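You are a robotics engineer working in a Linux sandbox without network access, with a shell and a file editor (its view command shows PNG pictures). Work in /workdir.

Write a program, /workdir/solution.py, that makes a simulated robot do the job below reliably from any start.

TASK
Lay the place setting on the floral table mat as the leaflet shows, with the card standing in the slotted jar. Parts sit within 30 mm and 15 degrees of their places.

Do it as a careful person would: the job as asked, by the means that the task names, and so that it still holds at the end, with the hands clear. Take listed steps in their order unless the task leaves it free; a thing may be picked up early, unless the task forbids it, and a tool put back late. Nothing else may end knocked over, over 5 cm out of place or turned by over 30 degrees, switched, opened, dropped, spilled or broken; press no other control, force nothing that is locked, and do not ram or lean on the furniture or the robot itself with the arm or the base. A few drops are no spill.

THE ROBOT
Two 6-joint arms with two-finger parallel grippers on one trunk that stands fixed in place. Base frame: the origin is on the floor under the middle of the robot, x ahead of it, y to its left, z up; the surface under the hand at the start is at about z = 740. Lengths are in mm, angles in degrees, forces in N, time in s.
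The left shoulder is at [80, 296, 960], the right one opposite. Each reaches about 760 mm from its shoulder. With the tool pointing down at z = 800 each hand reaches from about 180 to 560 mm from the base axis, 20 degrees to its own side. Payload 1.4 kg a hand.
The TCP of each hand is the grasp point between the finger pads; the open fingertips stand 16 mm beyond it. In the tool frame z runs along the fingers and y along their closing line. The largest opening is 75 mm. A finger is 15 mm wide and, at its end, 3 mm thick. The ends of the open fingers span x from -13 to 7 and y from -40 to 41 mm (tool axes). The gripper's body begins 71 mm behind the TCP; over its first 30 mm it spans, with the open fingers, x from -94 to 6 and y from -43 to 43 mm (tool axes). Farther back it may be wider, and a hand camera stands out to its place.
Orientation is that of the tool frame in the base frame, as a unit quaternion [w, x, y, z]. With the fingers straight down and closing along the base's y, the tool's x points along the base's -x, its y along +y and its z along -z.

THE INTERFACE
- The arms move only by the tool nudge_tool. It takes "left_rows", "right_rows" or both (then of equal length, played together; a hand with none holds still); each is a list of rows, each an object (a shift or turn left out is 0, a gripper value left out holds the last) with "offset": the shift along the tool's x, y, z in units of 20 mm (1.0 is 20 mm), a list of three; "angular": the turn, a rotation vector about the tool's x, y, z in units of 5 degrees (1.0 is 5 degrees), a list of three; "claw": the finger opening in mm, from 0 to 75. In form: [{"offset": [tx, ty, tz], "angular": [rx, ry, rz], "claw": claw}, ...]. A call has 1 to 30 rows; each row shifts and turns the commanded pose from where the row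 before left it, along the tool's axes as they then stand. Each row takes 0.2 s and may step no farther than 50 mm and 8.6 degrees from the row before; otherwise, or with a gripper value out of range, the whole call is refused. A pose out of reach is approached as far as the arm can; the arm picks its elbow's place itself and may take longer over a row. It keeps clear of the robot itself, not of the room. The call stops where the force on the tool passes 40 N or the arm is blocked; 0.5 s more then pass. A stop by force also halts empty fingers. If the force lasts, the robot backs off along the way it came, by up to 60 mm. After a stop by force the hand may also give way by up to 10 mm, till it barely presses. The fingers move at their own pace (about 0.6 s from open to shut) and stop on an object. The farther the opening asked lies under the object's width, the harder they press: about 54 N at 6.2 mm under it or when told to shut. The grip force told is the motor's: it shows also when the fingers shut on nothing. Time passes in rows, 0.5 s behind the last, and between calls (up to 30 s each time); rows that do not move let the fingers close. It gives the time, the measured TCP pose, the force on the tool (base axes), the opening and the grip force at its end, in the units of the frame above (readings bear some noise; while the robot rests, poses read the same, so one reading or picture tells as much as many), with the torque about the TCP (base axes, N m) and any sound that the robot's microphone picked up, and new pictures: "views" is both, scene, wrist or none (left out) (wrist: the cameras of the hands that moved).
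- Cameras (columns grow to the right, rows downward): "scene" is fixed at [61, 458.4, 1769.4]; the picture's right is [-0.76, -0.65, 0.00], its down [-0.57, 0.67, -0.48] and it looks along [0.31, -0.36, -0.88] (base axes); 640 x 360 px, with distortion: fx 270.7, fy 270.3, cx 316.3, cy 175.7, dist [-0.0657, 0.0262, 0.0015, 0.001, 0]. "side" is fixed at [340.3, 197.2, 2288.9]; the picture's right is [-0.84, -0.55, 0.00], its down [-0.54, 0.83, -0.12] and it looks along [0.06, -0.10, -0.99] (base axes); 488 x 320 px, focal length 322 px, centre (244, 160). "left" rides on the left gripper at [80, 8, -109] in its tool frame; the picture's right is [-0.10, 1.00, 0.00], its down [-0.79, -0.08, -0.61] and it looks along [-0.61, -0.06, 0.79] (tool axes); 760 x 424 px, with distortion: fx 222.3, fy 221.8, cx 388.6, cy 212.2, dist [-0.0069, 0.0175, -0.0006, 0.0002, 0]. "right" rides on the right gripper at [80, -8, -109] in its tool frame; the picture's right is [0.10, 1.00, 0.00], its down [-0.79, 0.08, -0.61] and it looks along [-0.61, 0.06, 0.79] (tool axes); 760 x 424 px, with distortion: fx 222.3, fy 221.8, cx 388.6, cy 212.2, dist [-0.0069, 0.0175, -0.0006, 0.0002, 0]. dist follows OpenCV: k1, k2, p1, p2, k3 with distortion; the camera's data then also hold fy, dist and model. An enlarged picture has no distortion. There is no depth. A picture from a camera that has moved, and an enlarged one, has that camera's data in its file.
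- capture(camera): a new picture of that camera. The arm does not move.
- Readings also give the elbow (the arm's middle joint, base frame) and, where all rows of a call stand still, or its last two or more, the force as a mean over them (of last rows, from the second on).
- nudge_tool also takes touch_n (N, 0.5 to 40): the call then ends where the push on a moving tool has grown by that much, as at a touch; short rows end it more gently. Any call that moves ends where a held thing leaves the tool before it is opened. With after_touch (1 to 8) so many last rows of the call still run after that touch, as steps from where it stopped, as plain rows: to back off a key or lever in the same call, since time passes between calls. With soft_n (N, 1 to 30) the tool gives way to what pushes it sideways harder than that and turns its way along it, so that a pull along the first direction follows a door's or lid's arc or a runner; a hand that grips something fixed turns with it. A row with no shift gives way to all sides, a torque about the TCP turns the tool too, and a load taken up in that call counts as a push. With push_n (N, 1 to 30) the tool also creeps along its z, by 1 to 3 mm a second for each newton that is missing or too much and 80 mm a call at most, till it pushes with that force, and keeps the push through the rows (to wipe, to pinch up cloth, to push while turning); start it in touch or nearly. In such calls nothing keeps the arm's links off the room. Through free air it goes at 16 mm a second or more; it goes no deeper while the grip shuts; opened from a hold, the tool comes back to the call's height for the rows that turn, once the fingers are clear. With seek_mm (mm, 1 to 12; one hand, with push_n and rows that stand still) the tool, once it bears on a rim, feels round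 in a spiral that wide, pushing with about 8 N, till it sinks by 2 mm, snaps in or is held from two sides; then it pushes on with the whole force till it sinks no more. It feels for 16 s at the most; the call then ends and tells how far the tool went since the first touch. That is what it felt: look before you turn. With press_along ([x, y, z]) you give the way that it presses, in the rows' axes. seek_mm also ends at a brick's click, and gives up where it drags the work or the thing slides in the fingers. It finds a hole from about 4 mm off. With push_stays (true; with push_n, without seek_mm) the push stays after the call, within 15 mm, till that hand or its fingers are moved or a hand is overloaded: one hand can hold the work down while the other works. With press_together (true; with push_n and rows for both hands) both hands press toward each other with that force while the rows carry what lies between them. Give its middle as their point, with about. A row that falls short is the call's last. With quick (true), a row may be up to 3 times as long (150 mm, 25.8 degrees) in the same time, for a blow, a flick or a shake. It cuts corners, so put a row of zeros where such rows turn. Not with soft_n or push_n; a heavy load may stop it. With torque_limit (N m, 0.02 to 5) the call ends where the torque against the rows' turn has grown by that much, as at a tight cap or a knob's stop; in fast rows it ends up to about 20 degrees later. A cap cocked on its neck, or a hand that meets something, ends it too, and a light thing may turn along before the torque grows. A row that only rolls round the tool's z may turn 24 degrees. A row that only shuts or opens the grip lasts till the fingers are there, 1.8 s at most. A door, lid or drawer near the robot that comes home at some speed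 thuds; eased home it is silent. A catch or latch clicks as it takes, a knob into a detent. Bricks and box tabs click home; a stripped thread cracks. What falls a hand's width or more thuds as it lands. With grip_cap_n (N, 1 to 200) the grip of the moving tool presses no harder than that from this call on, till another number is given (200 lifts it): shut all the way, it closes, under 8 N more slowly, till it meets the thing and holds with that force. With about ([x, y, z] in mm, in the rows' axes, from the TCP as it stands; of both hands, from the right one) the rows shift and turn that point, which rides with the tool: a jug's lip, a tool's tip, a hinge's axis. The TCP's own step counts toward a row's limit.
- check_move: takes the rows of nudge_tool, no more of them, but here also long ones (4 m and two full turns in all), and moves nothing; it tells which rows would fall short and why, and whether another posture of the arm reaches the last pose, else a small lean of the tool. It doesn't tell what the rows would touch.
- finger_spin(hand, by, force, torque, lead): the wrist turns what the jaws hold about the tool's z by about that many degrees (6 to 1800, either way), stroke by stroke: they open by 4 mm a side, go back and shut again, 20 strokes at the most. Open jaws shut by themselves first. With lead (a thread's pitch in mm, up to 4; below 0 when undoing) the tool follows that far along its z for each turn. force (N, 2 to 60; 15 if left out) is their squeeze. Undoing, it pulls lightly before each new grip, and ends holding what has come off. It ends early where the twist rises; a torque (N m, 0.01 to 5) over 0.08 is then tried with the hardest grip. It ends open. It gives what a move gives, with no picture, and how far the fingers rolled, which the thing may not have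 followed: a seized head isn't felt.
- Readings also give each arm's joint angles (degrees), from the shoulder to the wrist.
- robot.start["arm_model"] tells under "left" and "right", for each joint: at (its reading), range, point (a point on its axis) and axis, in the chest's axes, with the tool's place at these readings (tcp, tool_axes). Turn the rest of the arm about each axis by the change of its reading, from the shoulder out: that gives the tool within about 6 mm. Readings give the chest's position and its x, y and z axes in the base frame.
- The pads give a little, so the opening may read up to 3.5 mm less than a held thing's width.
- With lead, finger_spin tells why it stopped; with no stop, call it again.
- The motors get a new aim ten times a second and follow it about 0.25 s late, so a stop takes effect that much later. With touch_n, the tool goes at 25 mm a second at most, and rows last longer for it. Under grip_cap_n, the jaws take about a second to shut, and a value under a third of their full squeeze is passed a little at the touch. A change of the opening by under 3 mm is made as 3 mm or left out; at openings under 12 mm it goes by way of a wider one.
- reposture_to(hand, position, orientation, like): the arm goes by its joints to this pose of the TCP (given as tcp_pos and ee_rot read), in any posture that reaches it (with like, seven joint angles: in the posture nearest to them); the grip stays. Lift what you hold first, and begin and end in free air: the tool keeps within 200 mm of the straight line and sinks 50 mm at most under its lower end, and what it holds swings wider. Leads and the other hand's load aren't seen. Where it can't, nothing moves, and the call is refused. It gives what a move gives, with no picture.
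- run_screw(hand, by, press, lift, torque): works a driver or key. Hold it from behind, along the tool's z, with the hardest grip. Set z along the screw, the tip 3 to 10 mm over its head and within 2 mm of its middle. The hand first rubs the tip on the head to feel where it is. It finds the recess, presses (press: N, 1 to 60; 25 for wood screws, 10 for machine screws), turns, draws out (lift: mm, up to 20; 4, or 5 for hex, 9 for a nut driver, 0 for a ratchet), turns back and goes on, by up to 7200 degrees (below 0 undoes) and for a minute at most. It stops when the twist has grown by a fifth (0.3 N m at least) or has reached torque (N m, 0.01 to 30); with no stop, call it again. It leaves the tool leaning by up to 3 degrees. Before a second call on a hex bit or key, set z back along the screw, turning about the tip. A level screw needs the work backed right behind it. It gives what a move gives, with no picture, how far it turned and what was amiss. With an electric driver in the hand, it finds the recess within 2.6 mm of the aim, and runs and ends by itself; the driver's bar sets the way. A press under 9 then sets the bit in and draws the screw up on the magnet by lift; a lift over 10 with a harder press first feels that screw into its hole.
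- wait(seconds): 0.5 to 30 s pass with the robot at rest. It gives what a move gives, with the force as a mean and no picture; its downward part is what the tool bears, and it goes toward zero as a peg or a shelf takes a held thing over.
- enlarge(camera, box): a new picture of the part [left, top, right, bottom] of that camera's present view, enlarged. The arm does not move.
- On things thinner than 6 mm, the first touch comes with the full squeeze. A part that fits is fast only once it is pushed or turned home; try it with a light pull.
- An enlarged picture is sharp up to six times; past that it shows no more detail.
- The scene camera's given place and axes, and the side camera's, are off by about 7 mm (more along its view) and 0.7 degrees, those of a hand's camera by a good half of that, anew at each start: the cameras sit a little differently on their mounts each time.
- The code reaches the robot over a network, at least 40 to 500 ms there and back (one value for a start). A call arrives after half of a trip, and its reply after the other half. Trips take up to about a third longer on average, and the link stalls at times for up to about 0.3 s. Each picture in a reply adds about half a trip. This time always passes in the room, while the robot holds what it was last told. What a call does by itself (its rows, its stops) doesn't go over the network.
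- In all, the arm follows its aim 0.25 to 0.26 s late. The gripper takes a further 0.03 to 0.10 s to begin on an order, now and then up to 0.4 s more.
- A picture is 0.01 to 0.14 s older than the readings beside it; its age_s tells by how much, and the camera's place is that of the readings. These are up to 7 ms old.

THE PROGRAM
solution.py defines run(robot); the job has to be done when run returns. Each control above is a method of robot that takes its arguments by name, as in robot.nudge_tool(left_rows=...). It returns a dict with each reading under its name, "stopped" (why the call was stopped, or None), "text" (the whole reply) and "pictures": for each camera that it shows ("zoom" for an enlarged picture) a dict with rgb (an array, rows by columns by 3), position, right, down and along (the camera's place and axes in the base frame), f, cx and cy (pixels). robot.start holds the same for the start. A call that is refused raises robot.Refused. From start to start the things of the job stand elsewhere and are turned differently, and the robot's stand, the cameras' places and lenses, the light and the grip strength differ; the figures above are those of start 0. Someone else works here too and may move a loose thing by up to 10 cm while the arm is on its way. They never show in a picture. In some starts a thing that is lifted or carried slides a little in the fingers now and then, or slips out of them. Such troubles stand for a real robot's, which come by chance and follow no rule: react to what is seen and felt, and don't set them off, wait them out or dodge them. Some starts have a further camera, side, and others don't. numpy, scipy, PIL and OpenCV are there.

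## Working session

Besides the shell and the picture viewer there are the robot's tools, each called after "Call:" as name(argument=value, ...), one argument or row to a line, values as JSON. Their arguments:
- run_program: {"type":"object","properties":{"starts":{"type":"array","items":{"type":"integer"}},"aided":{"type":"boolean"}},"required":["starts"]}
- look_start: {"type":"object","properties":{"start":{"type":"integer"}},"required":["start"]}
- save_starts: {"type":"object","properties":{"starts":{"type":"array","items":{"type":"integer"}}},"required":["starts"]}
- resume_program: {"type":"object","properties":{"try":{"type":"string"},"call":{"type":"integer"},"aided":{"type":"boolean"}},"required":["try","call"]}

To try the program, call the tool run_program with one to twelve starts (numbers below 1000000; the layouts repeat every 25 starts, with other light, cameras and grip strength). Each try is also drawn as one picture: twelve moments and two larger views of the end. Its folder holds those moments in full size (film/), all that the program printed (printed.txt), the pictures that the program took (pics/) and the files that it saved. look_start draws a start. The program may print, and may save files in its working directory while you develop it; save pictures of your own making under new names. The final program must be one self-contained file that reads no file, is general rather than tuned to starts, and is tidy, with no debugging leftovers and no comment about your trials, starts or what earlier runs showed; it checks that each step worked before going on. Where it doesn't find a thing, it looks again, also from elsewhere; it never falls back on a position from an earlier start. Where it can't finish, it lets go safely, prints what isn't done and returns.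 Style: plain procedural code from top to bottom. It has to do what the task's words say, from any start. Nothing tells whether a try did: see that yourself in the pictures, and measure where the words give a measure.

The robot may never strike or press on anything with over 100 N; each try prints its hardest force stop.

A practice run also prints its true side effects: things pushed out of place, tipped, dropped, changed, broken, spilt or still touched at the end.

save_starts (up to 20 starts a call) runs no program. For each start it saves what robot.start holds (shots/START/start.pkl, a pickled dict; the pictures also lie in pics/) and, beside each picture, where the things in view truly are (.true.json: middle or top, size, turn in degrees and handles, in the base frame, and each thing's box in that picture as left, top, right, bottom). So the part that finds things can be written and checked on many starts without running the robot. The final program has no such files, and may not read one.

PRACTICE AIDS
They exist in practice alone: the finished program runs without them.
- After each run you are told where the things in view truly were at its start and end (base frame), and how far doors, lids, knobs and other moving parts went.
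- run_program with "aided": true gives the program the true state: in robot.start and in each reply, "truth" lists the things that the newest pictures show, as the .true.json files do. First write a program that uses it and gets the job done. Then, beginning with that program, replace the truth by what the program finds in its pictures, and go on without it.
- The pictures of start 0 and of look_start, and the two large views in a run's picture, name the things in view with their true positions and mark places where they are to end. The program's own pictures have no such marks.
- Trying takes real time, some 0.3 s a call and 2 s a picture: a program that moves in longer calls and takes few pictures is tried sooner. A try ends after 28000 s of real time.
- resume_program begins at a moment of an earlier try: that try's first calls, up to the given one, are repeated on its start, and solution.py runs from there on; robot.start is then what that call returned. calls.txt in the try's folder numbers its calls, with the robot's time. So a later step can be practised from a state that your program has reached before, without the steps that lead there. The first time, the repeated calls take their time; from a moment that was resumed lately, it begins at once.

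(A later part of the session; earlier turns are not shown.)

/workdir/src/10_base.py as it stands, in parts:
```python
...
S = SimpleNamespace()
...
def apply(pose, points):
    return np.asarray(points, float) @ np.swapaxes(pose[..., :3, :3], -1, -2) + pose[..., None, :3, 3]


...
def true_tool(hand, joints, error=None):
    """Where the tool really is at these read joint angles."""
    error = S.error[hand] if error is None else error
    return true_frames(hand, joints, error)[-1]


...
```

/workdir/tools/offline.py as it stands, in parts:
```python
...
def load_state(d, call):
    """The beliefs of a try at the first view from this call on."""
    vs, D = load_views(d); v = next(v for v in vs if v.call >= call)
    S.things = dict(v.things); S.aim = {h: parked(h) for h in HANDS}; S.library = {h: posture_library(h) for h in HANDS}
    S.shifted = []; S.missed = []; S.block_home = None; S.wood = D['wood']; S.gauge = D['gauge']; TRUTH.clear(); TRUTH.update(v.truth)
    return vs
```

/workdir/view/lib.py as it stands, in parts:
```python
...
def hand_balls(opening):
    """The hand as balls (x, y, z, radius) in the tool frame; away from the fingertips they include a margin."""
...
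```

Call:
run_program(
  starts=[191,116],
  aided=true,
)

```text
start 191: the program ran to its end; ended at 143 s after 50 calls; force stops 0; side effects: none; picture: runs/043_start191/film.png
truly, at the start (base frame, mm): blue-rimmed plate middle [286.0, 332.0, 780.0], turned -89.0 degrees; small lattice plate middle [289.0, -397.0, 780.0], turned -99.0 degrees; blue floral bowl middle [527.0, -450.0, 774.0], turned 131.0 degrees; bamboo fork middle [482.0, 346.0, 764.0], turned -15.0 degrees; bamboo spoon middle [700.0, 288.0, 746.0], turned -171.0 degrees; green glass middle [465.0, -600.0, 790.0], turned -106.0 degrees; slotted jar middle [619.0, 511.0, 761.0], turned -129.0 degrees; green-edged card middle [614.0, 244.0, 774.0], turned -88.0 degrees; plate riser middle [289.0, -397.0, 755.0], turned -99.0 degrees; cutlery rest middle [516.0, 378.0, 749.0], turned -92.0 degrees; floral table mat middle [366.0, -50.0, 742.0], turned -90.0 degrees; card block middle [614.0, 244.0, 750.0], turned -88.0 degrees; place setting leaflet middle [698.0, -50.0, 873.0], turned -81.0 degrees
truly, at the end (base frame, mm): blue-rimmed plate middle [339.0, -45.0, 755.0], turned -90.0 degrees; small lattice plate middle [289.0, -397.0, 780.0], turned -99.0 degrees; blue floral bowl middle [527.0, -450.0, 774.0], turned 131.0 degrees; bamboo fork middle [482.0, 346.0, 764.0], turned -15.0 degrees; bamboo spoon middle [723.0, 291.0, 746.0], turned -170.0 degrees; green glass middle [465.0, -600.0, 790.0], turned -106.0 degrees; slotted jar middle [619.0, 511.0, 761.0], turned -129.0 degrees; green-edged card middle [614.0, 244.0, 774.0], turned -88.0 degrees; plate riser middle [289.0, -397.0, 755.0], turned -99.0 degrees; card block middle [614.0, 244.0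, 750.0], turned -88.0 degrees; cutlery rest middle [516.0, 378.0, 749.0], turned -92.0 degrees; place setting leaflet middle [698.0, -50.0, 873.0], turned -81.0 degrees; floral table mat middle [366.0, -50.0, 742.0], turned -90.0 degrees

start 116: the program ran to its end; ended at 159 s after 54 calls; force stops 0; side effects: none; picture: runs/043_start116/film.png
truly, at the start (base frame, mm): blue-rimmed plate middle [286.0, 332.0, 780.0], turned -89.0 degrees; small lattice plate middle [289.0, -397.0, 780.0], turned -99.0 degrees; blue floral bowl middle [527.0, -450.0, 774.0], turned 131.0 degrees; bamboo fork middle [482.0, 346.0, 764.0], turned -15.0 degrees; bamboo spoon middle [700.0, 288.0, 746.0], turned -171.0 degrees; green glass middle [465.0, -600.0, 790.0], turned -106.0 degrees; slotted jar middle [619.0, 511.0, 761.0], turned -129.0 degrees; green-edged card middle [614.0, 244.0, 774.0], turned -88.0 degrees; cutlery rest middle [516.0, 378.0, 749.0], turned -92.0 degrees; floral table mat middle [366.0, -50.0, 742.0], turned -90.0 degrees; card block middle [614.0, 244.0, 750.0], turned -88.0 degrees; place setting leaflet middle [698.0, -50.0, 873.0], turned -81.0 degrees
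truly, at the end (base frame, mm): blue-rimmed plate middle [341.0, -50.0, 755.0], turned -91.0 degrees; small lattice plate middle [289.0, -397.0, 780.0], turned -99.0 degrees; blue floral bowl middle [527.0, -450.0, 774.0], turned 131.0 degrees; bamboo fork middle [482.0, 346.0, 764.0], turned -15.0 degrees; bamboo spoon middle [405.0, 395.0, 746.0], turned 180.0 degrees; green glass middle [465.0, -600.0, 790.0], turned -106.0 degrees; slotted jar middle [619.0, 511.0, 761.0], turned -129.0 degrees; green-edged card middle [614.0, 244.0, 774.0], turned -88.0 degrees; cutlery rest middle [516.0, 378.0, 749.0], turned -92.0 degrees; plate riser middle [286.0, 332.0, 755.0], turned -89.0 degrees; card block middle [614.0, 244.0, 750.0], turned -88.0 degrees; floral table mat middle [366.0, -50.0, 742.0], turned -90.0 degrees
```

```bash
cd /workdir; sed -n '/plan_move.*spoon/,$p' runs/043_start191/log.txt | cut -c1-230; echo; sed -n '/plan_move.*spoon/,$p' runs/043_start116/log.txt | cut -c1-230
```

```text
plan_move @29 spoon       l c 119 via [299. 148. 179.] q[  6  75  47  29 -12 -93]->[ -7  39 117  14  33 -16] mis0 lean0 at[-79. -10.  20.] out0 (10s)
#30 t99 l n14 [660.  353.  794.8] miss [ 0.7  0.8 -0.9] q [  5.  63.  63.  25. -13. -94.] F [-0.5, 0.1, 0.9] op 30.2 0.0   
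#31 enlarge {'camera': 'left', 'box': [0, 0, 760, 424]}
glance @31 spoon 0.71 seen0.5 moved[-2. -1.] [703 287 740 -82] err[-1  5  0] yaw-1 (1s)
#32 t101 l n1 [659.8 352.9 794.1] miss [ 1.   0.7 -1.6] q [  5.  63.  64.  24. -13. -94.] F [-0.7, -0.6, 0.4] op 30.2 0.0   
#33 capture {'camera': 'side'}
   PEEK before spoon ([700.0, 288.0, 746.0], 'yaw', -171.0, 'tilt', 0, [740.0, 753.0])
   z axis [ 0.6  0.3 -0.8] y axis [-0.8 -0.1 -0.6] take [683.2 364.1 759.8]
#34 t105 l n12 [682.5 362.1 770.7] miss [-0.8 -1.9 10.8] q [  6.  74.  47.  31. -12. -93.] F [-11.0, -1.3, 5.4] op 30.2 0.2   
#35 t106 l n5 [687.5 362.4 767.9] miss [ 4.2 -1.6 16.1] q [  6.  75.  46.  29. -12. -92.] F [-6.1, -0.7, 5.0] op 20.4 0.4   
#36 t107 l n1 [696.6 364.3 773.9] miss [13.4  0.2 22. ] q [  6.  75.  46.  26. -12. -93.] F [3.0, 1.0, 1.7] op 0.0 36.8 {'grip_cap_n': 200}  
#37 t110 l n8 [662.3 352.8 796. ] miss [3.5 0.6 0.3] q [  5.  63.  63.  24. -13. -93.] F [3.7, 0.9, -1.5] op 0.0 37.2   
#38 t111 l n1 [660.8 352.7 795.1] miss [ 2.   0.5 -0.6] q [  5.  63.  63.  25. -13. -94.] F [0.6, 0.2, -0.6] op 30.0 0.0   
#39 t112 l n1 [660.8 352.6 795. ] miss [ 2.   0.4 -0.7] q [  5.  63.  63.  25. -13. -94.] F [-0.2, 0.1, -0.9] op 30.0 0.0   
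take @39 spoon False width 30.0 (0s)
#40 capture {'camera': 'side'}
   PEEK after spoon ([723.0, 291.0, 746.0], 'yaw', -170.0, 'tilt', 0, [740.0, 753.0])
#41 t116 l n10 [711.3 253.6 971.2] miss [ 1.7  0.  -2.3] q [  2.  56.  52.  20.  10. -80.] F [0.9, 0.0, -0.9] op 30.0 0.0   
#42 enlarge {'camera': 'left', 'box': [283, 0, 760, 266]}
#43 t122 l n25 [697.2 336.4 947.4] miss [ 0.5  1.  -1.2] q [ -7.  62.  47.  21. -30.  63.] F [0.5, 0.4, -0.3] op 30.0 0.0   
#44 enlarge {'camera': 'left', 'box': [0, 15, 544, 319]}
search @44 spoon v2 0.76 seen1.0 [729 290 740 -81] err[1 6 0] yaw-0 next[0.74, 0.39] (6s)
plan_move @44 spoon NONE (0s)
#45 t134 l n18 [ 255.4  402.9 1015.9] miss [0.  0.1 1.3] q [ 25. -12. 108.  72.   0.  -0.] F [0.6, -0.1, 1.1] op 30.0 0.1   
#46 capture {'camera': 'side'}
   PEEK end spoon ([723.0, 291.0, 746.0], 'yaw', -170.0, 'tilt', 0, [740.0, 753.0])
#47 t140 l n19 [708.7 346.  895. ] miss [ 0.1  0.3 -1.6] q [ 14.  65.  65. -10.  29. -99.] F [-1.9, -0.5, 0.7] op 30.0 0.0   
#48 enlarge {'camera': 'left', 'box': [234, 0, 760, 294]}
#49 t143 l n8 [738.4 253.6 978.1] miss [ 1.5 -1.8  0.1] q [  2.  60.  49.  13.   9. -92.] F [1.2, -0.4, 0.1] op 30.0 0.1   
#50 enlarge {'camera': 'left', 'box': [195, 0, 760, 315]}
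search @50 spoon v2 0.72 seen1.0 [728 291 740 -81] err[1 7 0] yaw-0 next[0.37, 0.22] (6s)

plan_move @29 spoon       l c 119 via [401. 399. -91.] q[  5  76  45  29  -3 -94]->[ 34  34 133 -12  19 -61] mis0 lean0 at[-34.  -9.  19.] out0 (12s)
#30 t111 l n11 [664.9 316.6 795.4] miss [ 0.7  0.  -0.1] q [  5.  63.  63.  24.  -3. -94.] F [-0.7, 0.8, -0.3] op 30.4 0.1   
#31 enlarge {'camera': 'left', 'box': [170, 0, 642, 264]}
glance @31 spoon 0.79 seen0.8 moved[-3.  3.] [701 291 740 -82] err[-3  8  0] yaw-0 (1s)
#32 t113 l n1 [661.6 319.  794. ] miss [ 0.4 -0.5 -1.5] q [  5.  62.  65.  23.  -3. -94.] F [5.4, 0.9, -1.7] op 30.4 0.1   
#33 capture {'camera': 'side'}
   PEEK before spoon ([700.0, 288.0, 746.0], 'yaw', -171.0, 'tilt', 0, [740.0, 753.0])
   z axis [ 0.6  0.1 -0.8] y axis [-0.8 -0.1 -0.6] take [687.3 323.3 759. ]
#34 t117 l n12 [687.4 323.6 768.5] miss [0.1 0.3 9.4] q [  5.  74.  48.  28.  -2. -94.] F [-5.1, -0.3, 4.2] op 30.4 0.3   
#35 t119 l n5 [691.2 324.3 765.8] miss [ 3.9  1.  14.8] q [  5.  75.  47.  27.  -2. -94.] F [-4.2, 0.8, 3.6] op 20.4 0.1   
#36 t120 l n1 [692.9 324.5 766.2] miss [ 5.5  1.2 15.1] q [  5.  75.  48.  26.  -2. -94.] F [-1.7, 0.3, 2.0] op 11.2 53.9 {'grip_cap_n': 200}  
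take @36 spoon True width 11.2 (0s)
#37 capture {'camera': 'side'}
   PEEK after spoon ([708.0, 288.0, 748.0], 'yaw', -172.0, 'tilt', 3, [739.0, 756.0])
#38 t125 l n18 [632.7 357.  844. ] miss [239.8 -76.1  59.8] q [ 10.  52.  73.  24.   2. -87.] F [1.1, 0.6, -0.6] op 11.2 54.4   
#39 capture {'camera': 'side'}
   PEEK carry spoon ([618.0, 315.0, 794.0], 'yaw', -174.0, 'tilt', 10, [784.0, 804.0])
     believed [641. 328. 825.   1.  -0. -84.]
#40 t130 l n17 [392.1 431.2 783.7] miss [-0.7 -2.  -0.4] q [ 34.  29. 134.  -7.  19. -62.] F [0.7, 0.9, 1.4] op 11.2 53.7   
#41 capture {'camera': 'side'}
   PEEK carry spoon ([401.0, 393.0, 766.0], 'yaw', 180.0, 'tilt', 5, [758.0, 775.0])
     believed [396. 398. 765.  -0.  -0. -90.]
#42 t133 l n7 [395.5 432.8 763.6] miss [ 2.7 -0.3  4.5] q [ 34.  34. 134. -13.  19. -62.] F [0.1, -0.2, 2.8] op 11.2 54.2   
#43 t134 l n1 [399.3 432.9 766.8] miss [ 6.5 -0.2  7.6] q [ 34.  34. 134. -14.  20. -62.] F [-1.3, 0.3, 3.9] op 30.1 0.1   
#44 t136 l n7 [366.8 432.6 796.1] miss [ 0.3 -0.8  0.5] q [ 37.  23. 138.  -5.  20. -59.] F [0.9, 0.5, -0.3] op 30.2 0.0   
#45 t140 l n14 [ 257.   401.4 1013.8] miss [ 0.5 -0.9 -0.1] q [ 25. -12. 108.  72.   0.  -0.] F [-0.6, 1.1, -0.3] op 30.2 0.1   
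#46 capture {'camera': 'side'}
   PEEK end spoon ([405.0, 395.0, 746.0], 'yaw', 180.0, 'tilt', 0, [740.0, 753.0])
#47 t145 l n15 [581.8 447.9 916.1] miss [3.2 1.1 2.4] q [  3.  58.  45.  57. -31.  56.] F [1.8, -0.3, 0.7] op 30.2 0.0   
#48 enlarge {'camera': 'left', 'box': [0, 30, 508, 313]}
#49 t149 l n7 [559.  343.7 895.6] miss [ 1.  -1.5  2.3] q [-11.  57.  57.  52. -50.  30.] F [-2.0, 0.4, 0.4] op 30.2 0.0   
#50 enlarge {'camera': 'left', 'box': [0, 0, 467, 260]}
search @50 rest v2 0.84 seen1.0 [517 379 740  -2] err[-4  4  0] yaw0 next[0.45, 0.31] (1s)
#51 t154 l n7 [464.9 360.7 902. ] miss [-3.2  0.8 -5.6] q [-10.  35.  92.  44. -44.  36.] F [-1.5, 1.4, -1.2] op 30.2 0.0   
#52 enlarge {'camera': 'left', 'box': [11, 0, 454, 247]}
#53 t158 l n8 [495.6 461.9 898.9] miss [2.5 2.  4. ] q [ 10.  51.  54.  71. -16.  47.] F [1.5, 0.0, 0.5] op 30.2 0.0   
#54 enlarge {'camera': 'left', 'box': [21, 0, 447, 238]}
search @54 spoon v2 0.80 seen1.0 [407 397 740 -91] err[-4  3  0] yaw-0 next[0.47, 0.24] (6s)
```

```bash
cd /workdir; ls runs/043_start116/pics | grep side; sed -n 36,44p runs/043_start116/calls.txt | cut -c1-300; for f in runs/043_start116/pics/*side*.true.json; do echo $f; python -c "
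import json,sys
for t in json.load(open('$f'))['things']:
    if 'spoon' in t['name'] or 'card' in t['name']: print(t)
"; done
```

```text
000_side.json
000_side.png
047_side.json
047_side.png
052_side.json
052_side.png
055_side.json
055_side.png
057_side.json
057_side.png
064_side.json
064_side.png
36 120.2 s nudge_tool
37 120.5 s capture
38 125.3 s nudge_tool
39 125.6 s capture
40 130.1 s nudge_tool
41 130.4 s capture
42 132.8 s nudge_tool
43 134.1 s nudge_tool
44 136.4 s nudge_tool
runs/043_start116/pics/*side*.true.jsonTraceback (most recent call last):
  File "<string>", line 3, in <module>
    for t in json.load(open('runs/043_start116/pics/*side*.true.json'))['things']:
                       ~~~~^^^^^^^^^^^^^^^^^^^^^^^^^^^^^^^^^^^^^^^^^^^
FileNotFoundError: [Errno 2] No such file or directory: 'runs/043_start116/pics/*side*.true.json'
```

```bash
cd /workdir; python - <<'EOF'
import cv2, numpy as np, json
ims=[]
for n in ('052','055','057'):
    im=cv2.imread(f'runs/043_start116/pics/{n}_side.png'); j=json.load(open(f'runs/043_start116/pics/{n}_side.json'))
    R=np.array([j['right'],j['down'],j['along']]); p=R@(np.array([600,320,780])-j['position']); u,v=j['f']*p[:2]/p[2]+[j['cx'],j['cy']]
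    u,v=int(u),int(v); print(u,v,im.shape, j.get('age_s'))
    c=cv2.copyMakeBorder(im,80,80,80,80,0)[v+80-60:v+80+60,u+80-60:u+80+60]
    ims.append(cv2.resize(c,None,fx=4,fy=4,interpolation=cv2.INTER_CUBIC))
cv2.imwrite('view/a.png',np.hstack(ims))
EOF
```

```text
254 95 (320, 488, 3) 0.091
254 95 (320, 488, 3) 0.1
254 95 (320, 488, 3) 0.101
```

View /workdir/view/a.png

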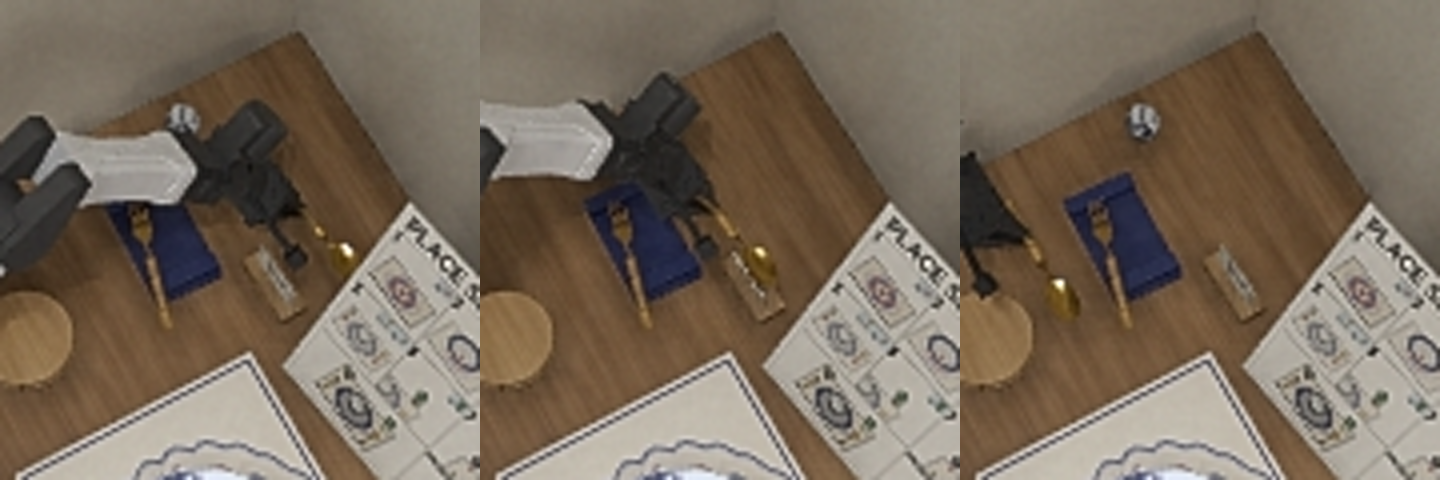

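```bash
cd /workdir; python - <<'EOF'
import cv2, numpy as np, json
def pts(c,yaw):
    d=np.array([np.cos(np.radians(yaw+90)),np.sin(np.radians(yaw+90)),0]); return [np.array(c)+d*s for s in (-96,0,65,97)]
data={'052':[((708,288,748),-172,(0,255,0))],'055':[((618,315,794),-174,(0,255,0)),((641,328,831),-174,(0,0,255))],'057':[((401,393,766),180,(0,255,0)),((396,398,771),180,(0,0,255))]}
ims=[]
for n in data:
    im=cv2.imread(f'runs/043_start116/pics/{n}_side.png'); j=json.load(open(f'runs/043_start116/pics/{n}_side.json'))
    R=np.array([j['right'],j['down'],j['along']])
    def pr(P):
        p=R@(np.array(P,float)-j['position']); return j['f']*p[:2]/p[2]+[j['cx'],j['cy']]
    u,v=pr(data[n][0][0]).astype(int); k=7; h=35
    c=cv2.copyMakeBorder(im,80,80,80,80,0)[v+80-h:v+80+h,u+80-h:u+80+h]
    c=cv2.resize(c,None,fx=k,fy=k,interpolation=cv2.INTER_CUBIC)
    for cen,yaw,col in data[n]+[((614,244,802),None,(255,255,0))]:
        for P in (pts(cen,yaw) if yaw is not None else [(614,204,802),(614,284,802)]):
            q=(pr(P)-[u-h,v-h])*k; cv2.circle(c,tuple(int(x) for x in q),3,col,-1)
    ims.append(c)
cv2.imwrite('view/a.png',np.hstack(ims))
EOF
```

```text
(no output)
```

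View /workdir/view/a.png

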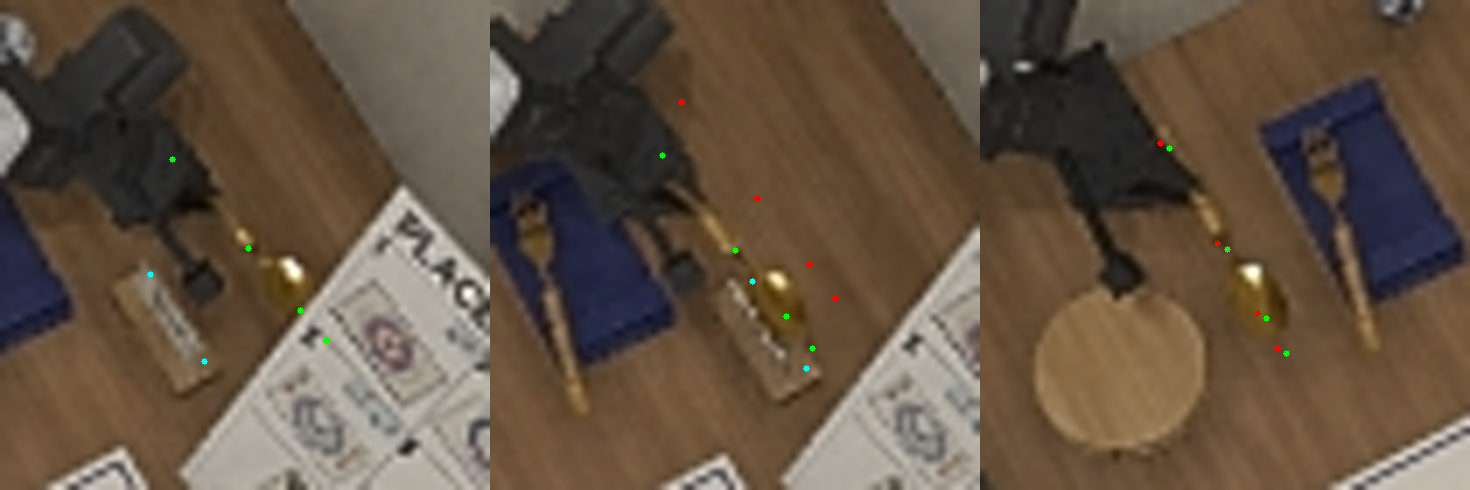

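```bash
cd /workdir; cat > /tmp/o.py <<'EOF'
exec(open('/workdir/tools/offline.py').read())
load_state('runs/043_start116', 28)
data={'052':[5,75,48,26,-2,-94],'055':[10,52,73,24,2,-87],'057':[34,29,134,-7,19,-62]}
ims=[]
for n,q in data.items():
    im=cv2.imread(f'runs/043_start116/pics/{n}_side.png'); j=json.load(open(f'runs/043_start116/pics/{n}_side.json'))
    R=np.array([j['right'],j['down'],j['along']])
    def pr(P):
        p=R@(np.array(P,float)-j['position']); return j['f']*p[:2]/p[2]+[j['cx'],j['cy']]
    T=inv(S.gauge)@true_tool('left',np.array(q,float)); print(T[:3,3])
    u,v=pr(T[:3,3]).astype(int); k=7; h=35
    c=cv2.copyMakeBorder(im,80,80,80,80,0)[v+80-h:v+80+h,u+80-h:u+80+h]
    c=cv2.resize(c,None,fx=k,fy=k,interpolation=cv2.INTER_CUBIC)
    c=np.clip((c/255.)**0.6*255,0,255).astype(np.uint8)
    for P,col in [(p,(0,0,255)) for p in apply(T,hand_balls(11)[:,:3])]+[(p,(0,255,255)) for p in apply(T,[(80,8,-109),(0,0,16)])]:
        q=(pr(P)-[u-h,v-h])*k-(10,14); cv2.circle(c,tuple(int(x) for x in q),2,col,-1)
    ims.append(c)
cv2.imwrite('view/a.png',np.hstack(ims))
print(S.error['left'])
EOF
python /tmp/o.py; sed -n 110,230p src/10_base.py
```

```text
[687.  324.7 761.5]
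[630.9 359.9 846.1]
[385.3 430.1 781.7]
[ 0.3 -0.4  0.2 -6.1  1.   1.2  0.4 -0.5  1.2  0.2 -1.   0.   1.3 -5.5  2.6  0.1  0.   0.   0.   0.1  0.1  0.6]

def between(a, b, step):
    """Poses on the straight way from a to b, at most step mm and step / 5 degrees apart."""
    rotation = to_vector(inv(a) @ b)[3:]
    count = int(np.ceil(max(norm(b[:3, 3] - a[:3, 3]) / step, 5 * norm(rotation) / step, 1)))
    return np.array([shift(*(t * (b - a)[:3, 3])) @ a @ from_vector(np.r_[0, 0, 0, t * rotation])
                     for t in np.linspace(0, 1, count + 1)[1:]])


# ---------------------------------------------------------------- arm model

SIDE = {"left": 1, "right": -1}
# For each joint, its axis and the link that follows it.
LINKS = ((2, (20, 0, 0)), (1, (0, 0, 264)), (1, (-60, 0, 245)), (1, (0, 0, 74)), (0, (0, 0, 0)), (2, (44, 0, 166.3)))
JOINT_LOW = np.array([-125, -45, 27, -85, -85, -115])
JOINT_HIGH = np.array([125, 112, 152, 85, 85, 115])
ARM_WEIGHTS = ((1, 1.2, (0, 0, -132)), (2, 1.0, (30, 0, -122)), (3, 0.8, (0, 0, -18)), (5, 0.8, (-35, 0, -100)))
# How far each joint gives way per N m, and how far friction lets it trail its command.
SERVO_GIVE = np.degrees(1 / np.array([80, 80, 80, 10, 10, 10]))
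SERVO_FRICTION = np.array([0.12, 0.38, 0.15, 0.25, 0.2, 0.18])

# What the motors do not tell: joint offsets, pose of the arm's foot, pose of the camera on the hand, sag.
ERROR_MEAN = np.r_[np.zeros(10), -1.1, np.zeros(7), 0.04, 0.04, 0.2, 0.6]
ERROR_SPREAD = np.r_[0.6, 0.6, 0.6, 3, 2.5, 3, 3, 4, 3, 0.3, 0.4, 0.2, 3, 3, 4, 0.3, 0.3, 0.1, 0.02, 0.04, 0.2, 0.4]
BACKLASH = np.array([0, 0.01, 0.01, 0.15, 0.08, 0.08])
# The other joints make up for an offset of the wrist's pitch, as if the foot stood so far forward per degree.
FOOT_PER_PITCH = 4.15


def foot(hand, error=None):
    pose = shift(60, 300 * SIDE[hand], 960)
    return pose if error is None else pose @ shift(FOOT_PER_PITCH * error[3], 0, 0) @ from_vector(error[6:12])


def chain(joints):
    """The frame at the end of each link, from the arm's foot."""
    frames = [np.eye(4)]
    for index, (axis, length) in enumerate(LINKS):
        frames.append(frames[-1] @ turn(axis, joints[..., index]) @ shift(*length))
    return frames[1:]


def solve_joints(tool):
    """Joint angles for a tool pose given from the arm's foot. Out of reach the elbow comes out straight."""
    wrist = tool[..., :3, 3] - 44 * tool[..., :3, 0] - 166.3 * tool[..., :3, 2]
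    swing = np.degrees(np.arctan2(wrist[..., 1], wrist[..., 0]))
    local = turn(2, -swing) @ tool
    pitch = np.arctan2(local[..., 0, 2], local[..., 2, 2]) % (2 * np.pi)
    out = np.hypot(wrist[..., 0], wrist[..., 1]) - 20 - 74 * np.sin(pitch)
    up = wrist[..., 2] - 74 * np.cos(pitch)
    upper, fore = 264, np.hypot(60, 245)
    bend = np.arccos(np.clip((out ** 2 + up ** 2 - upper ** 2 - fore ** 2) / (2 * upper * fore), -1, 1))
    shoulder = np.arctan2(out, up) - np.arctan2(fore * np.sin(bend), upper + fore * np.cos(bend))
    elbow = bend + np.arctan2(60, 245)
    lean = -np.arcsin(np.clip(local[..., 1, 2], -1, 1))
    roll = np.arctan2(local[..., 1, 0], local[..., 1, 1])
    return np.degrees(np.stack([np.radians(swing), shoulder, elbow, pitch - shoulder - elbow, lean, roll], -1))


def weight_torque(frames, weights):
    """The torque on each joint from weights, each given as the link that bears it, its mass and its centre."""
    torque = np.zeros(frames[-1].shape[:-2] + (6,))
    for link, mass, centre in weights:
        for index in range(1, link + 1):
            lever = (frames[link] @ np.r_[centre, 1])[..., :3] - frames[index - 1][..., :3, 3]
            axis = frames[index][..., :3, LINKS[index][0]]
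            torque[..., index] += 9.81e-3 * mass * (axis[..., 1] * lever[..., 0] - axis[..., 0] * lever[..., 1])
    return torque


def load_weights(hand):
    if S.load is None or S.load.hand != hand:
        return ()
    return ((5, MASS[S.load.name], S.load.pose[:3, 3]),)


def joint_error(hand, joints, error):
    """True minus read joint angles: offset, sag under the weight of arm and load, and play."""
    torque = weight_torque(chain(joints), ARM_WEIGHTS + load_weights(hand))
    return error[:6] + np.r_[0, error[18:22], 0.2] * torque + BACKLASH * np.tanh(torque / 0.05)


def shortfall(joints, error):
    """A nearly straight arm reaches less far than the shift of its foot would give: this as a change of the joints."""
    swing, shoulder, elbow = np.moveaxis(np.radians(joints[..., :3]), -1, 0)
    half = np.maximum(elbow - np.arctan2(60, 245), 0.1) / 2
    along = FOOT_PER_PITCH * error[3] * np.cos(swing) * np.sin(shoulder + half) / 516
    reach = np.cos(half - along * np.sin(half) / (np.sin(half) ** 2 + 0.005)) - along
    return np.degrees(np.arccos(np.minimum(reach, 1)) - half)[..., None] * (0, -1, 2, -1, 0, 0)


def true_frames(hand, joints, error):
    return [foot(hand, error) @ frame for frame in chain(joints + joint_error(hand, joints, error) + shortfall(joints, error))]


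def true_tool(hand, joints, error=None):
    """Where the tool really is at these read joint angles."""
    error = S.error[hand] if error is None else error
    return true_frames(hand, joints, error)[-1]


def true_camera(hand, joints, error=None):
    error = S.error[hand] if error is None else error
    return true_tool(hand, joints, error) @ from_vector(error[12:18]) @ S.mount[hand]


def joints_for(hand, tool):
    """The read joint angles at which the tool really has this pose."""
    error = S.error[hand]
    true = solve_joints(inv(foot(hand, error)) @ tool)
    joints = nominal = true - joint_error(hand, true, error)
    for _ in range(8):
        joints = nominal - shortfall(joints, error)
    return joints


def joint_margin(hand, joints):
    low = JOINT_LOW + (0, 0, 1.4 * abs(S.error[hand][3]), 0, 0, 0)
    return np.minimum(joints - low, JOINT_HIGH - joints).min(-1)
```

View /workdir/view/a.png

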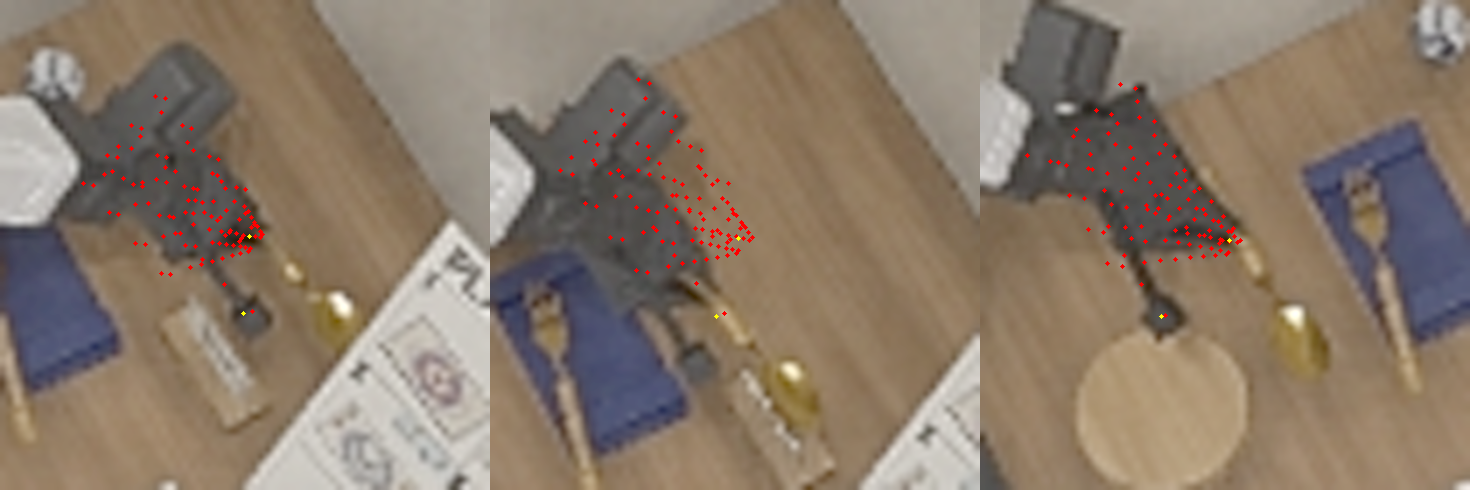

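```bash
cd /workdir; cat runs/043_start116/pics/055_side.json; cat > solution.py <<'EOF'
def run(robot):
    def show(tag, r):
        t = [t for t in r.get("truth", []) or [] if "spoon" in t["name"]]
        print(tag, r["clock"], r["left_tcp_pos"], r["left_ee_rot"], r["left_joint angles"], r["left_force"], [(a["centre"], a["tilt"]) for a in t])
    show("start", robot.start)
    for i in range(3):
        show("cap", robot.capture(camera="side"))
    show("wait", robot.wait(seconds=1))
    show("cap", robot.capture(camera="side"))
    show("still", robot.nudge_tool(left_rows=[{}] * 2))
    show("cap", robot.capture(camera="side"))
    show("cap", robot.capture(camera="left"))
EOF
```

```text
{"position": [246.1, -204.4, 2002.7], "right": [0.8753, -0.4835, 0.0], "down": [-0.4713, -0.8532, -0.2233], "along": [0.108, 0.1955, -0.9747], "f": 250.7, "cx": 244.0, "cy": 160.0, "age_s": 0.1}
```

Call:
resume_program(
  try="043_start116",
  call=38,
  aided=true,
)

```text
start 116: the program crashed; ended at 126 s after 1 calls; force stops 0; side effects: lay spoon is still touched; picture: runs/044_start116/film.png
truly, at the start (base frame, mm): blue-rimmed plate middle [286.0, 332.0, 780.0], turned -89.0 degrees; small lattice plate middle [289.0, -397.0, 780.0], turned -99.0 degrees; blue floral bowl middle [527.0, -450.0, 774.0], turned 131.0 degrees; bamboo fork middle [482.0, 346.0, 764.0], turned -15.0 degrees; bamboo spoon middle [700.0, 288.0, 746.0], turned -171.0 degrees; green glass middle [465.0, -600.0, 790.0], turned -106.0 degrees; slotted jar middle [619.0, 511.0, 761.0], turned -129.0 degrees; green-edged card middle [614.0, 244.0, 774.0], turned -88.0 degrees; cutlery rest middle [516.0, 378.0, 749.0], turned -92.0 degrees; floral table mat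 middle [366.0, -50.0, 742.0], turned -90.0 degrees; card block middle [614.0, 244.0, 750.0], turned -88.0 degrees; place setting leaflet middle [698.0, -50.0, 873.0], turned -81.0 degrees
truly, at the end (base frame, mm): blue-rimmed plate middle [341.0, -50.0, 755.0], turned -91.0 degrees; small lattice plate middle [289.0, -397.0, 780.0], turned -99.0 degrees; blue floral bowl middle [527.0, -450.0, 774.0], turned 131.0 degrees; bamboo fork middle [482.0, 346.0, 764.0], turned -15.0 degrees; bamboo spoon middle [628.0, 317.0, 804.0], turned -174.0 degrees; green glass middle [465.0, -600.0, 790.0], turned -106.0 degrees; slotted jar middle [619.0, 511.0, 761.0], turned -129.0 degrees; green-edged card middle [614.0, 244.0, 774.0], turned -88.0 degrees; cutlery rest middle [516.0, 378.0, 749.0], turned -92.0 degrees; card block middle [614.0, 244.0, 750.0], turned -88.0 degrees; plate riser middle [286.0, 332.0, 755.0], turned -89.0 degrees; place setting leaflet middle [698.0, -50.0, 873.0], turned -81.0 degrees; floral table mat middle [366.0, -50.0, 742.0], turned -90.0 degrees
start 125.3 [640.6, 353.2, 823.6] [-0.195, 0.722, -0.64, 0.175] [-10.1, 51.8, 0.0, 73.5, 24.4, 88.1, 87.2] [1.0, 1.2, 0.0] [([613.0, 314.0, 789.0], 10)]
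Traceback (most recent call last):
  File "solution.py", line 7, in run
    show("cap", robot.capture(camera="side"))
    ~~~~^^^^^^^^^^^^^^^^^^^^^^^^^^^^^^^^^^^^^
  File "solution.py", line 4, in show
    print(tag, r["clock"], r["left_tcp_pos"], r["left_ee_rot"], r["left_joint angles"], r["left_force"], [(a["centre"], a["tilt"]) for a in t])
               ~^^^^^^^^^
KeyError: 'clock'
```

```bash
cd /workdir; cat > solution.py <<'EOF'
def run(robot):
    def show(tag, r):
        t = [t for t in r.get("truth", []) or [] if "spoon" in t["name"]]
        print(tag, r.get("clock"), r.get("left_tcp_pos"), r.get("left_ee_rot"), r.get("left_joint angles"), r.get("left_force"), [(a["centre"], a["tilt"]) for a in t])
    show("start", robot.start)
    for i in range(6):
        show("cap", robot.capture(camera="side"))
    for i in range(4):
        show("wait", robot.wait(seconds=0.5))
        show("cap", robot.capture(camera="side"))
    show("still", robot.nudge_tool(left_rows=[{}] * 2))
    show("cap", robot.capture(camera="side"))
EOF
```

```text
(no output)
```

Call:
resume_program(
  try="043_start116",
  call=38,
  aided=true,
)

```text
start 116: the program ran to its end; ended at 138 s after 16 calls; force stops 0; side effects: lay spoon is still touched; picture: runs/045_start116/film.png
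truly, at the start (base frame, mm): blue-rimmed plate middle [286.0, 332.0, 780.0], turned -89.0 degrees; small lattice plate middle [289.0, -397.0, 780.0], turned -99.0 degrees; blue floral bowl middle [527.0, -450.0, 774.0], turned 131.0 degrees; bamboo fork middle [482.0, 346.0, 764.0], turned -15.0 degrees; bamboo spoon middle [700.0, 288.0, 746.0], turned -171.0 degrees; green glass middle [465.0, -600.0, 790.0], turned -106.0 degrees; slotted jar middle [619.0, 511.0, 761.0], turned -129.0 degrees; green-edged card middle [614.0, 244.0, 774.0], turned -88.0 degrees; cutlery rest middle [516.0, 378.0, 749.0], turned -92.0 degrees; floral table mat middle [366.0, -50.0, 742.0], turned -90.0 degrees; card block middle [614.0, 244.0, 750.0], turned -88.0 degrees; place setting leaflet middle [698.0, -50.0, 873.0], turned -81.0 degrees
truly, at the end (base frame, mm): blue-rimmed plate middle [341.0, -50.0, 755.0], turned -91.0 degrees; small lattice plate middle [289.0, -397.0, 780.0], turned -99.0 degrees; blue floral bowl middle [527.0, -450.0, 774.0], turned 131.0 degrees; bamboo fork middle [482.0, 346.0, 764.0], turned -15.0 degrees; bamboo spoon middle [645.0, 320.0, 823.0], turned -174.0 degrees; green glass middle [465.0, -600.0, 790.0], turned -106.0 degrees; slotted jar middle [619.0, 511.0, 761.0], turned -129.0 degrees; green-edged card middle [614.0, 244.0, 774.0], turned -88.0 degrees; card block middle [614.0, 244.0, 750.0], turned -88.0 degrees; cutlery rest middle [516.0, 378.0, 749.0], turned -92.0 degrees; plate riser middle [286.0, 332.0, 755.0], turned -89.0 degrees; place setting leaflet middle [698.0, -50.0, 873.0], turned -81.0 degrees; floral table mat middle [366.0, -50.0, 742.0], turned -90.0 degrees
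start 125.3 [640.6, 353.2, 823.6] [-0.195, 0.722, -0.64, 0.175] [-10.1, 51.8, 0.0, 73.5, 24.4, 88.1, 87.2] [1.0, 1.2, 0.0] [([613.0, 314.0, 789.0], 10)]
cap None None None None None [([617.0, 315.0, 793.0], 10)]
cap None None None None None [([635.0, 318.0, 812.0], 7)]
cap None None None None None [([644.0, 320.0, 821.0], 5)]
cap None None None None None [([644.0, 320.0, 821.0], 5)]
cap None None None None None [([644.0, 320.0, 822.0], 5)]
cap None None None None None [([644.0, 320.0, 822.0], 5)]
wait 129.8 [637.8, 353.0, 820.9] [-0.191, 0.723, -0.641, 0.173] [-10.1, 51.8, 0.0, 73.9, 24.6, 88.1, 87.3] [-0.9, 0.0, -1.0] [([644.0, 320.0, 822.0], 5)]
cap None None None None None [([644.0, 320.0, 822.0], 5)]
wait 131.6 [638.0, 353.1, 821.2] [-0.191, 0.723, -0.641, 0.173] [-10.1, 51.8, 0.0, 73.8, 24.6, 88.1, 87.3] [-1.1, -0.7, -0.9] [([644.0, 320.0, 822.0], 5)]
cap None None None None None [([644.0, 320.0, 822.0], 5)]
wait 133.4 [638.1, 353.1, 821.4] [-0.191, 0.723, -0.641, 0.173] [-10.1, 51.8, 0.0, 73.8, 24.6, 88.1, 87.3] [-1.1, -1.0, -1.4] [([644.0, 320.0, 822.0], 5)]
cap None None None None None [([644.0, 320.0, 822.0], 5)]
wait 135.3 [638.3, 353.3, 821.7] [-0.191, 0.723, -0.641, 0.173] [-10.1, 51.8, 0.0, 73.8, 24.6, 88.1, 87.3] [-1.9, -0.1, -1.2] [([645.0, 320.0, 823.0], 5)]
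cap None None None None None [([645.0, 320.0, 823.0], 5)]
still 137.1 [638.4, 353.3, 821.9] [-0.191, 0.723, -0.641, 0.173] [-10.1, 51.8, 0.0, 73.7, 24.6, 88.1, 87.3] [-1.6, -0.3, -0.8] [([645.0, 320.0, 823.0], 5)]
cap None None None None None [([645.0, 320.0, 823.0], 5)]
```

```bash
cd /workdir; cat > solution.py <<'EOF'
import numpy as np
from scipy.spatial.transform import Rotation
def run(robot):
    last = {}
    def show(tag, r):
        t = [t for t in r.get("truth", []) or [] if "spoon" in t["name"]]
        if "clock" in r: last.update(r)
        print(tag, r.get("clock"), r.get("left_tcp_pos"), (r.get("left_joint angles") or [0]*7)[1:5], [(a["centre"], a["tilt"]) for a in t])
    def move(d, n, tail=0):
        w, x, y, z = last["left_ee_rot"]; R = Rotation.from_quat([x, y, z, w]).as_matrix()
        show(f"move {d} n{n} tail{tail}", robot.nudge_tool(left_rows=[{"offset": (R.T @ np.array(d, float) / n / 20).tolist()}] * n + [{}] * tail))
        show("   +", robot.wait(seconds=0.5)); show("   +", robot.wait(seconds=1.5))
    show("start", robot.start); robot.capture(camera="side")
    show("wait", robot.wait(seconds=1.5))
    move([0, 0, 30], 4)
    for n in (3, 8, 16, 30):
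        move([85, 8, 0], n); move([-85, -8, 0], n)
    move([-150, 0, 30], 5); move([150, 0, -30], 5)
EOF
```

```text
(no output)
```

Call:
resume_program(
  try="043_start116",
  call=38,
  aided=true,
)

```text
start 116: the program ran to its end; ended at 205 s after 35 calls; force stops 0; side effects: lay spoon is still touched; picture: runs/046_start116/film.png
truly, at the start (base frame, mm): blue-rimmed plate middle [286.0, 332.0, 780.0], turned -89.0 degrees; small lattice plate middle [289.0, -397.0, 780.0], turned -99.0 degrees; blue floral bowl middle [527.0, -450.0, 774.0], turned 131.0 degrees; bamboo fork middle [482.0, 346.0, 764.0], turned -15.0 degrees; bamboo spoon middle [700.0, 288.0, 746.0], turned -171.0 degrees; green glass middle [465.0, -600.0, 790.0], turned -106.0 degrees; slotted jar middle [619.0, 511.0, 761.0], turned -129.0 degrees; green-edged card middle [614.0, 244.0, 774.0], turned -88.0 degrees; cutlery rest middle [516.0, 378.0, 749.0], turned -92.0 degrees; floral table mat middle [366.0, -50.0, 742.0], turned -90.0 degrees; card block middle [614.0, 244.0, 750.0], turned -88.0 degrees; place setting leaflet middle [698.0, -50.0, 873.0], turned -81.0 degrees
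truly, at the end (base frame, mm): blue-rimmed plate middle [341.0, -50.0, 755.0], turned -91.0 degrees; small lattice plate middle [289.0, -397.0, 780.0], turned -99.0 degrees; blue floral bowl middle [527.0, -450.0, 774.0], turned 131.0 degrees; bamboo fork middle [482.0, 346.0, 764.0], turned -15.0 degrees; bamboo spoon middle [620.0, 322.0, 855.0], turned -174.0 degrees; green glass middle [465.0, -600.0, 790.0], turned -106.0 degrees; slotted jar middle [619.0, 511.0, 761.0], turned -129.0 degrees; green-edged card middle [614.0, 244.0, 774.0], turned -88.0 degrees; cutlery rest middle [516.0, 378.0, 749.0], turned -92.0 degrees; card block middle [614.0, 244.0, 750.0], turned -88.0 degrees; plate riser middle [286.0, 332.0, 755.0], turned -89.0 degrees; place setting leaflet middle [698.0, -50.0, 873.0], turned -81.0 degrees; floral table mat middle [366.0, -50.0, 742.0], turned -90.0 degrees
0 140.7 [618.4, 352.6, 868.4] [41.3, 0.0, 83.2, 22.3] [([552.0, 305.0, 842.0], 3)]
   + 142.0 [619.3, 352.6, 867.5] [41.6, 0.0, 82.9, 22.3] [([555.0, 306.0, 806.0], 11)]
   + 144.3 [614.3, 351.6, 859.5] [42.1, 0.0, 83.1, 23.3] [([610.0, 317.0, 848.0], 5)]
move [85, 8, 0] n8 tail0 146.8 [698.0, 362.2, 850.9] [71.1, 0.0, 29.6, 49.3] [([724.0, 336.0, 889.0], 0)]
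   + 148.1 [698.4, 362.0, 840.4] [72.6, 0.0, 28.8, 49.2] [([718.0, 334.0, 883.0], 1)]
   + 150.5 [696.5, 361.7, 837.7] [72.6, 0.0, 29.2, 49.2] [([688.0, 329.0, 835.0], 6)]
move [-85, -8, 0] n8 tail0 153.5 [611.5, 350.9, 848.9] [42.4, 0.0, 85.0, 21.2] [([560.0, 307.0, 792.0], 13)]
   + 154.8 [613.3, 351.3, 851.1] [42.4, 0.0, 84.6, 21.2] [([608.0, 316.0, 840.0], 5)]
   + 157.2 [615.8, 352.1, 854.1] [42.4, 0.0, 84.1, 21.2] [([623.0, 319.0, 856.0], 3)]
move [85, 8, 0] n16 tail0 161.3 [698.8, 360.8, 850.0] [69.1, 0.0, 34.2, 45.7] [([716.0, 333.0, 882.0], 1)]
   + 162.7 [700.1, 361.1, 849.2] [69.3, 0.0, 34.1, 45.4] [([698.0, 329.0, 848.0], 4)]
   + 165.1 [700.0, 361.1, 849.1] [69.3, 0.0, 34.1, 45.4] [([698.0, 329.0, 848.0], 4)]
move [-85, -8, 0] n16 tail0 169.1 [616.9, 351.2, 851.8] [43.0, 0.0, 83.3, 21.8] [([624.0, 319.0, 853.0], 3)]
   + 170.5 [616.2, 352.0, 850.9] [43.1, 0.0, 83.4, 21.8] [([624.0, 319.0, 853.0], 3)]
   + 172.9 [616.2, 352.1, 851.0] [43.1, 0.0, 83.4, 21.8] [([624.0, 319.0, 853.0], 3)]
move [85, 8, 0] n30 tail0 179.8 [702.2, 360.8, 860.7] [67.5, 0.0, 35.9, 44.0] [([707.0, 330.0, 869.0], 1)]
   + 181.2 [702.3, 360.8, 861.0] [67.4, 0.0, 35.9, 44.0] [([702.0, 329.0, 861.0], 2)]
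   + 183.6 [702.2, 360.7, 860.7] [67.4, 0.0, 35.9, 44.0] [([702.0, 329.0, 861.0], 2)]
move [-85, -8, 0] n30 tail0 190.4 [616.8, 352.1, 850.9] [43.1, 0.0, 83.3, 21.8] [([624.0, 319.0, 852.0], 3)]
   + 191.8 [616.8, 352.0, 850.6] [43.2, 0.0, 83.3, 21.8] [([624.0, 319.0, 853.0], 3)]
   + 194.2 [616.8, 352.1, 850.6] [43.2, 0.0, 83.3, 21.8] [([624.0, 319.0, 853.0], 3)]
move [-150, 0, 30] n5 tail0 196.0 [467.7, 353.7, 883.0] [11.1, 0.0, 124.7, 11.6] [([476.0, 322.0, 885.0], 2)]
   + 197.4 [466.7, 353.6, 882.0] [11.1, 0.0, 124.9, 11.6] [([475.0, 322.0, 884.0], 2)]
   + 199.8 [466.6, 353.6, 882.0] [11.1, 0.0, 124.9, 11.6] [([475.0, 322.0, 884.0], 2)]
move [150, 0, -30] n5 tail0 201.6 [612.2, 353.0, 852.3] [41.9, 0.0, 85.5, 20.3] [([619.0, 322.0, 855.0], 3)]
   + 202.9 [612.7, 353.2, 852.4] [41.9, 0.0, 85.4, 20.3] [([619.0, 322.0, 855.0], 3)]
   + 205.3 [612.7, 353.1, 852.5] [41.9, 0.0, 85.4, 20.3] [([620.0, 322.0, 855.0], 3)]
```

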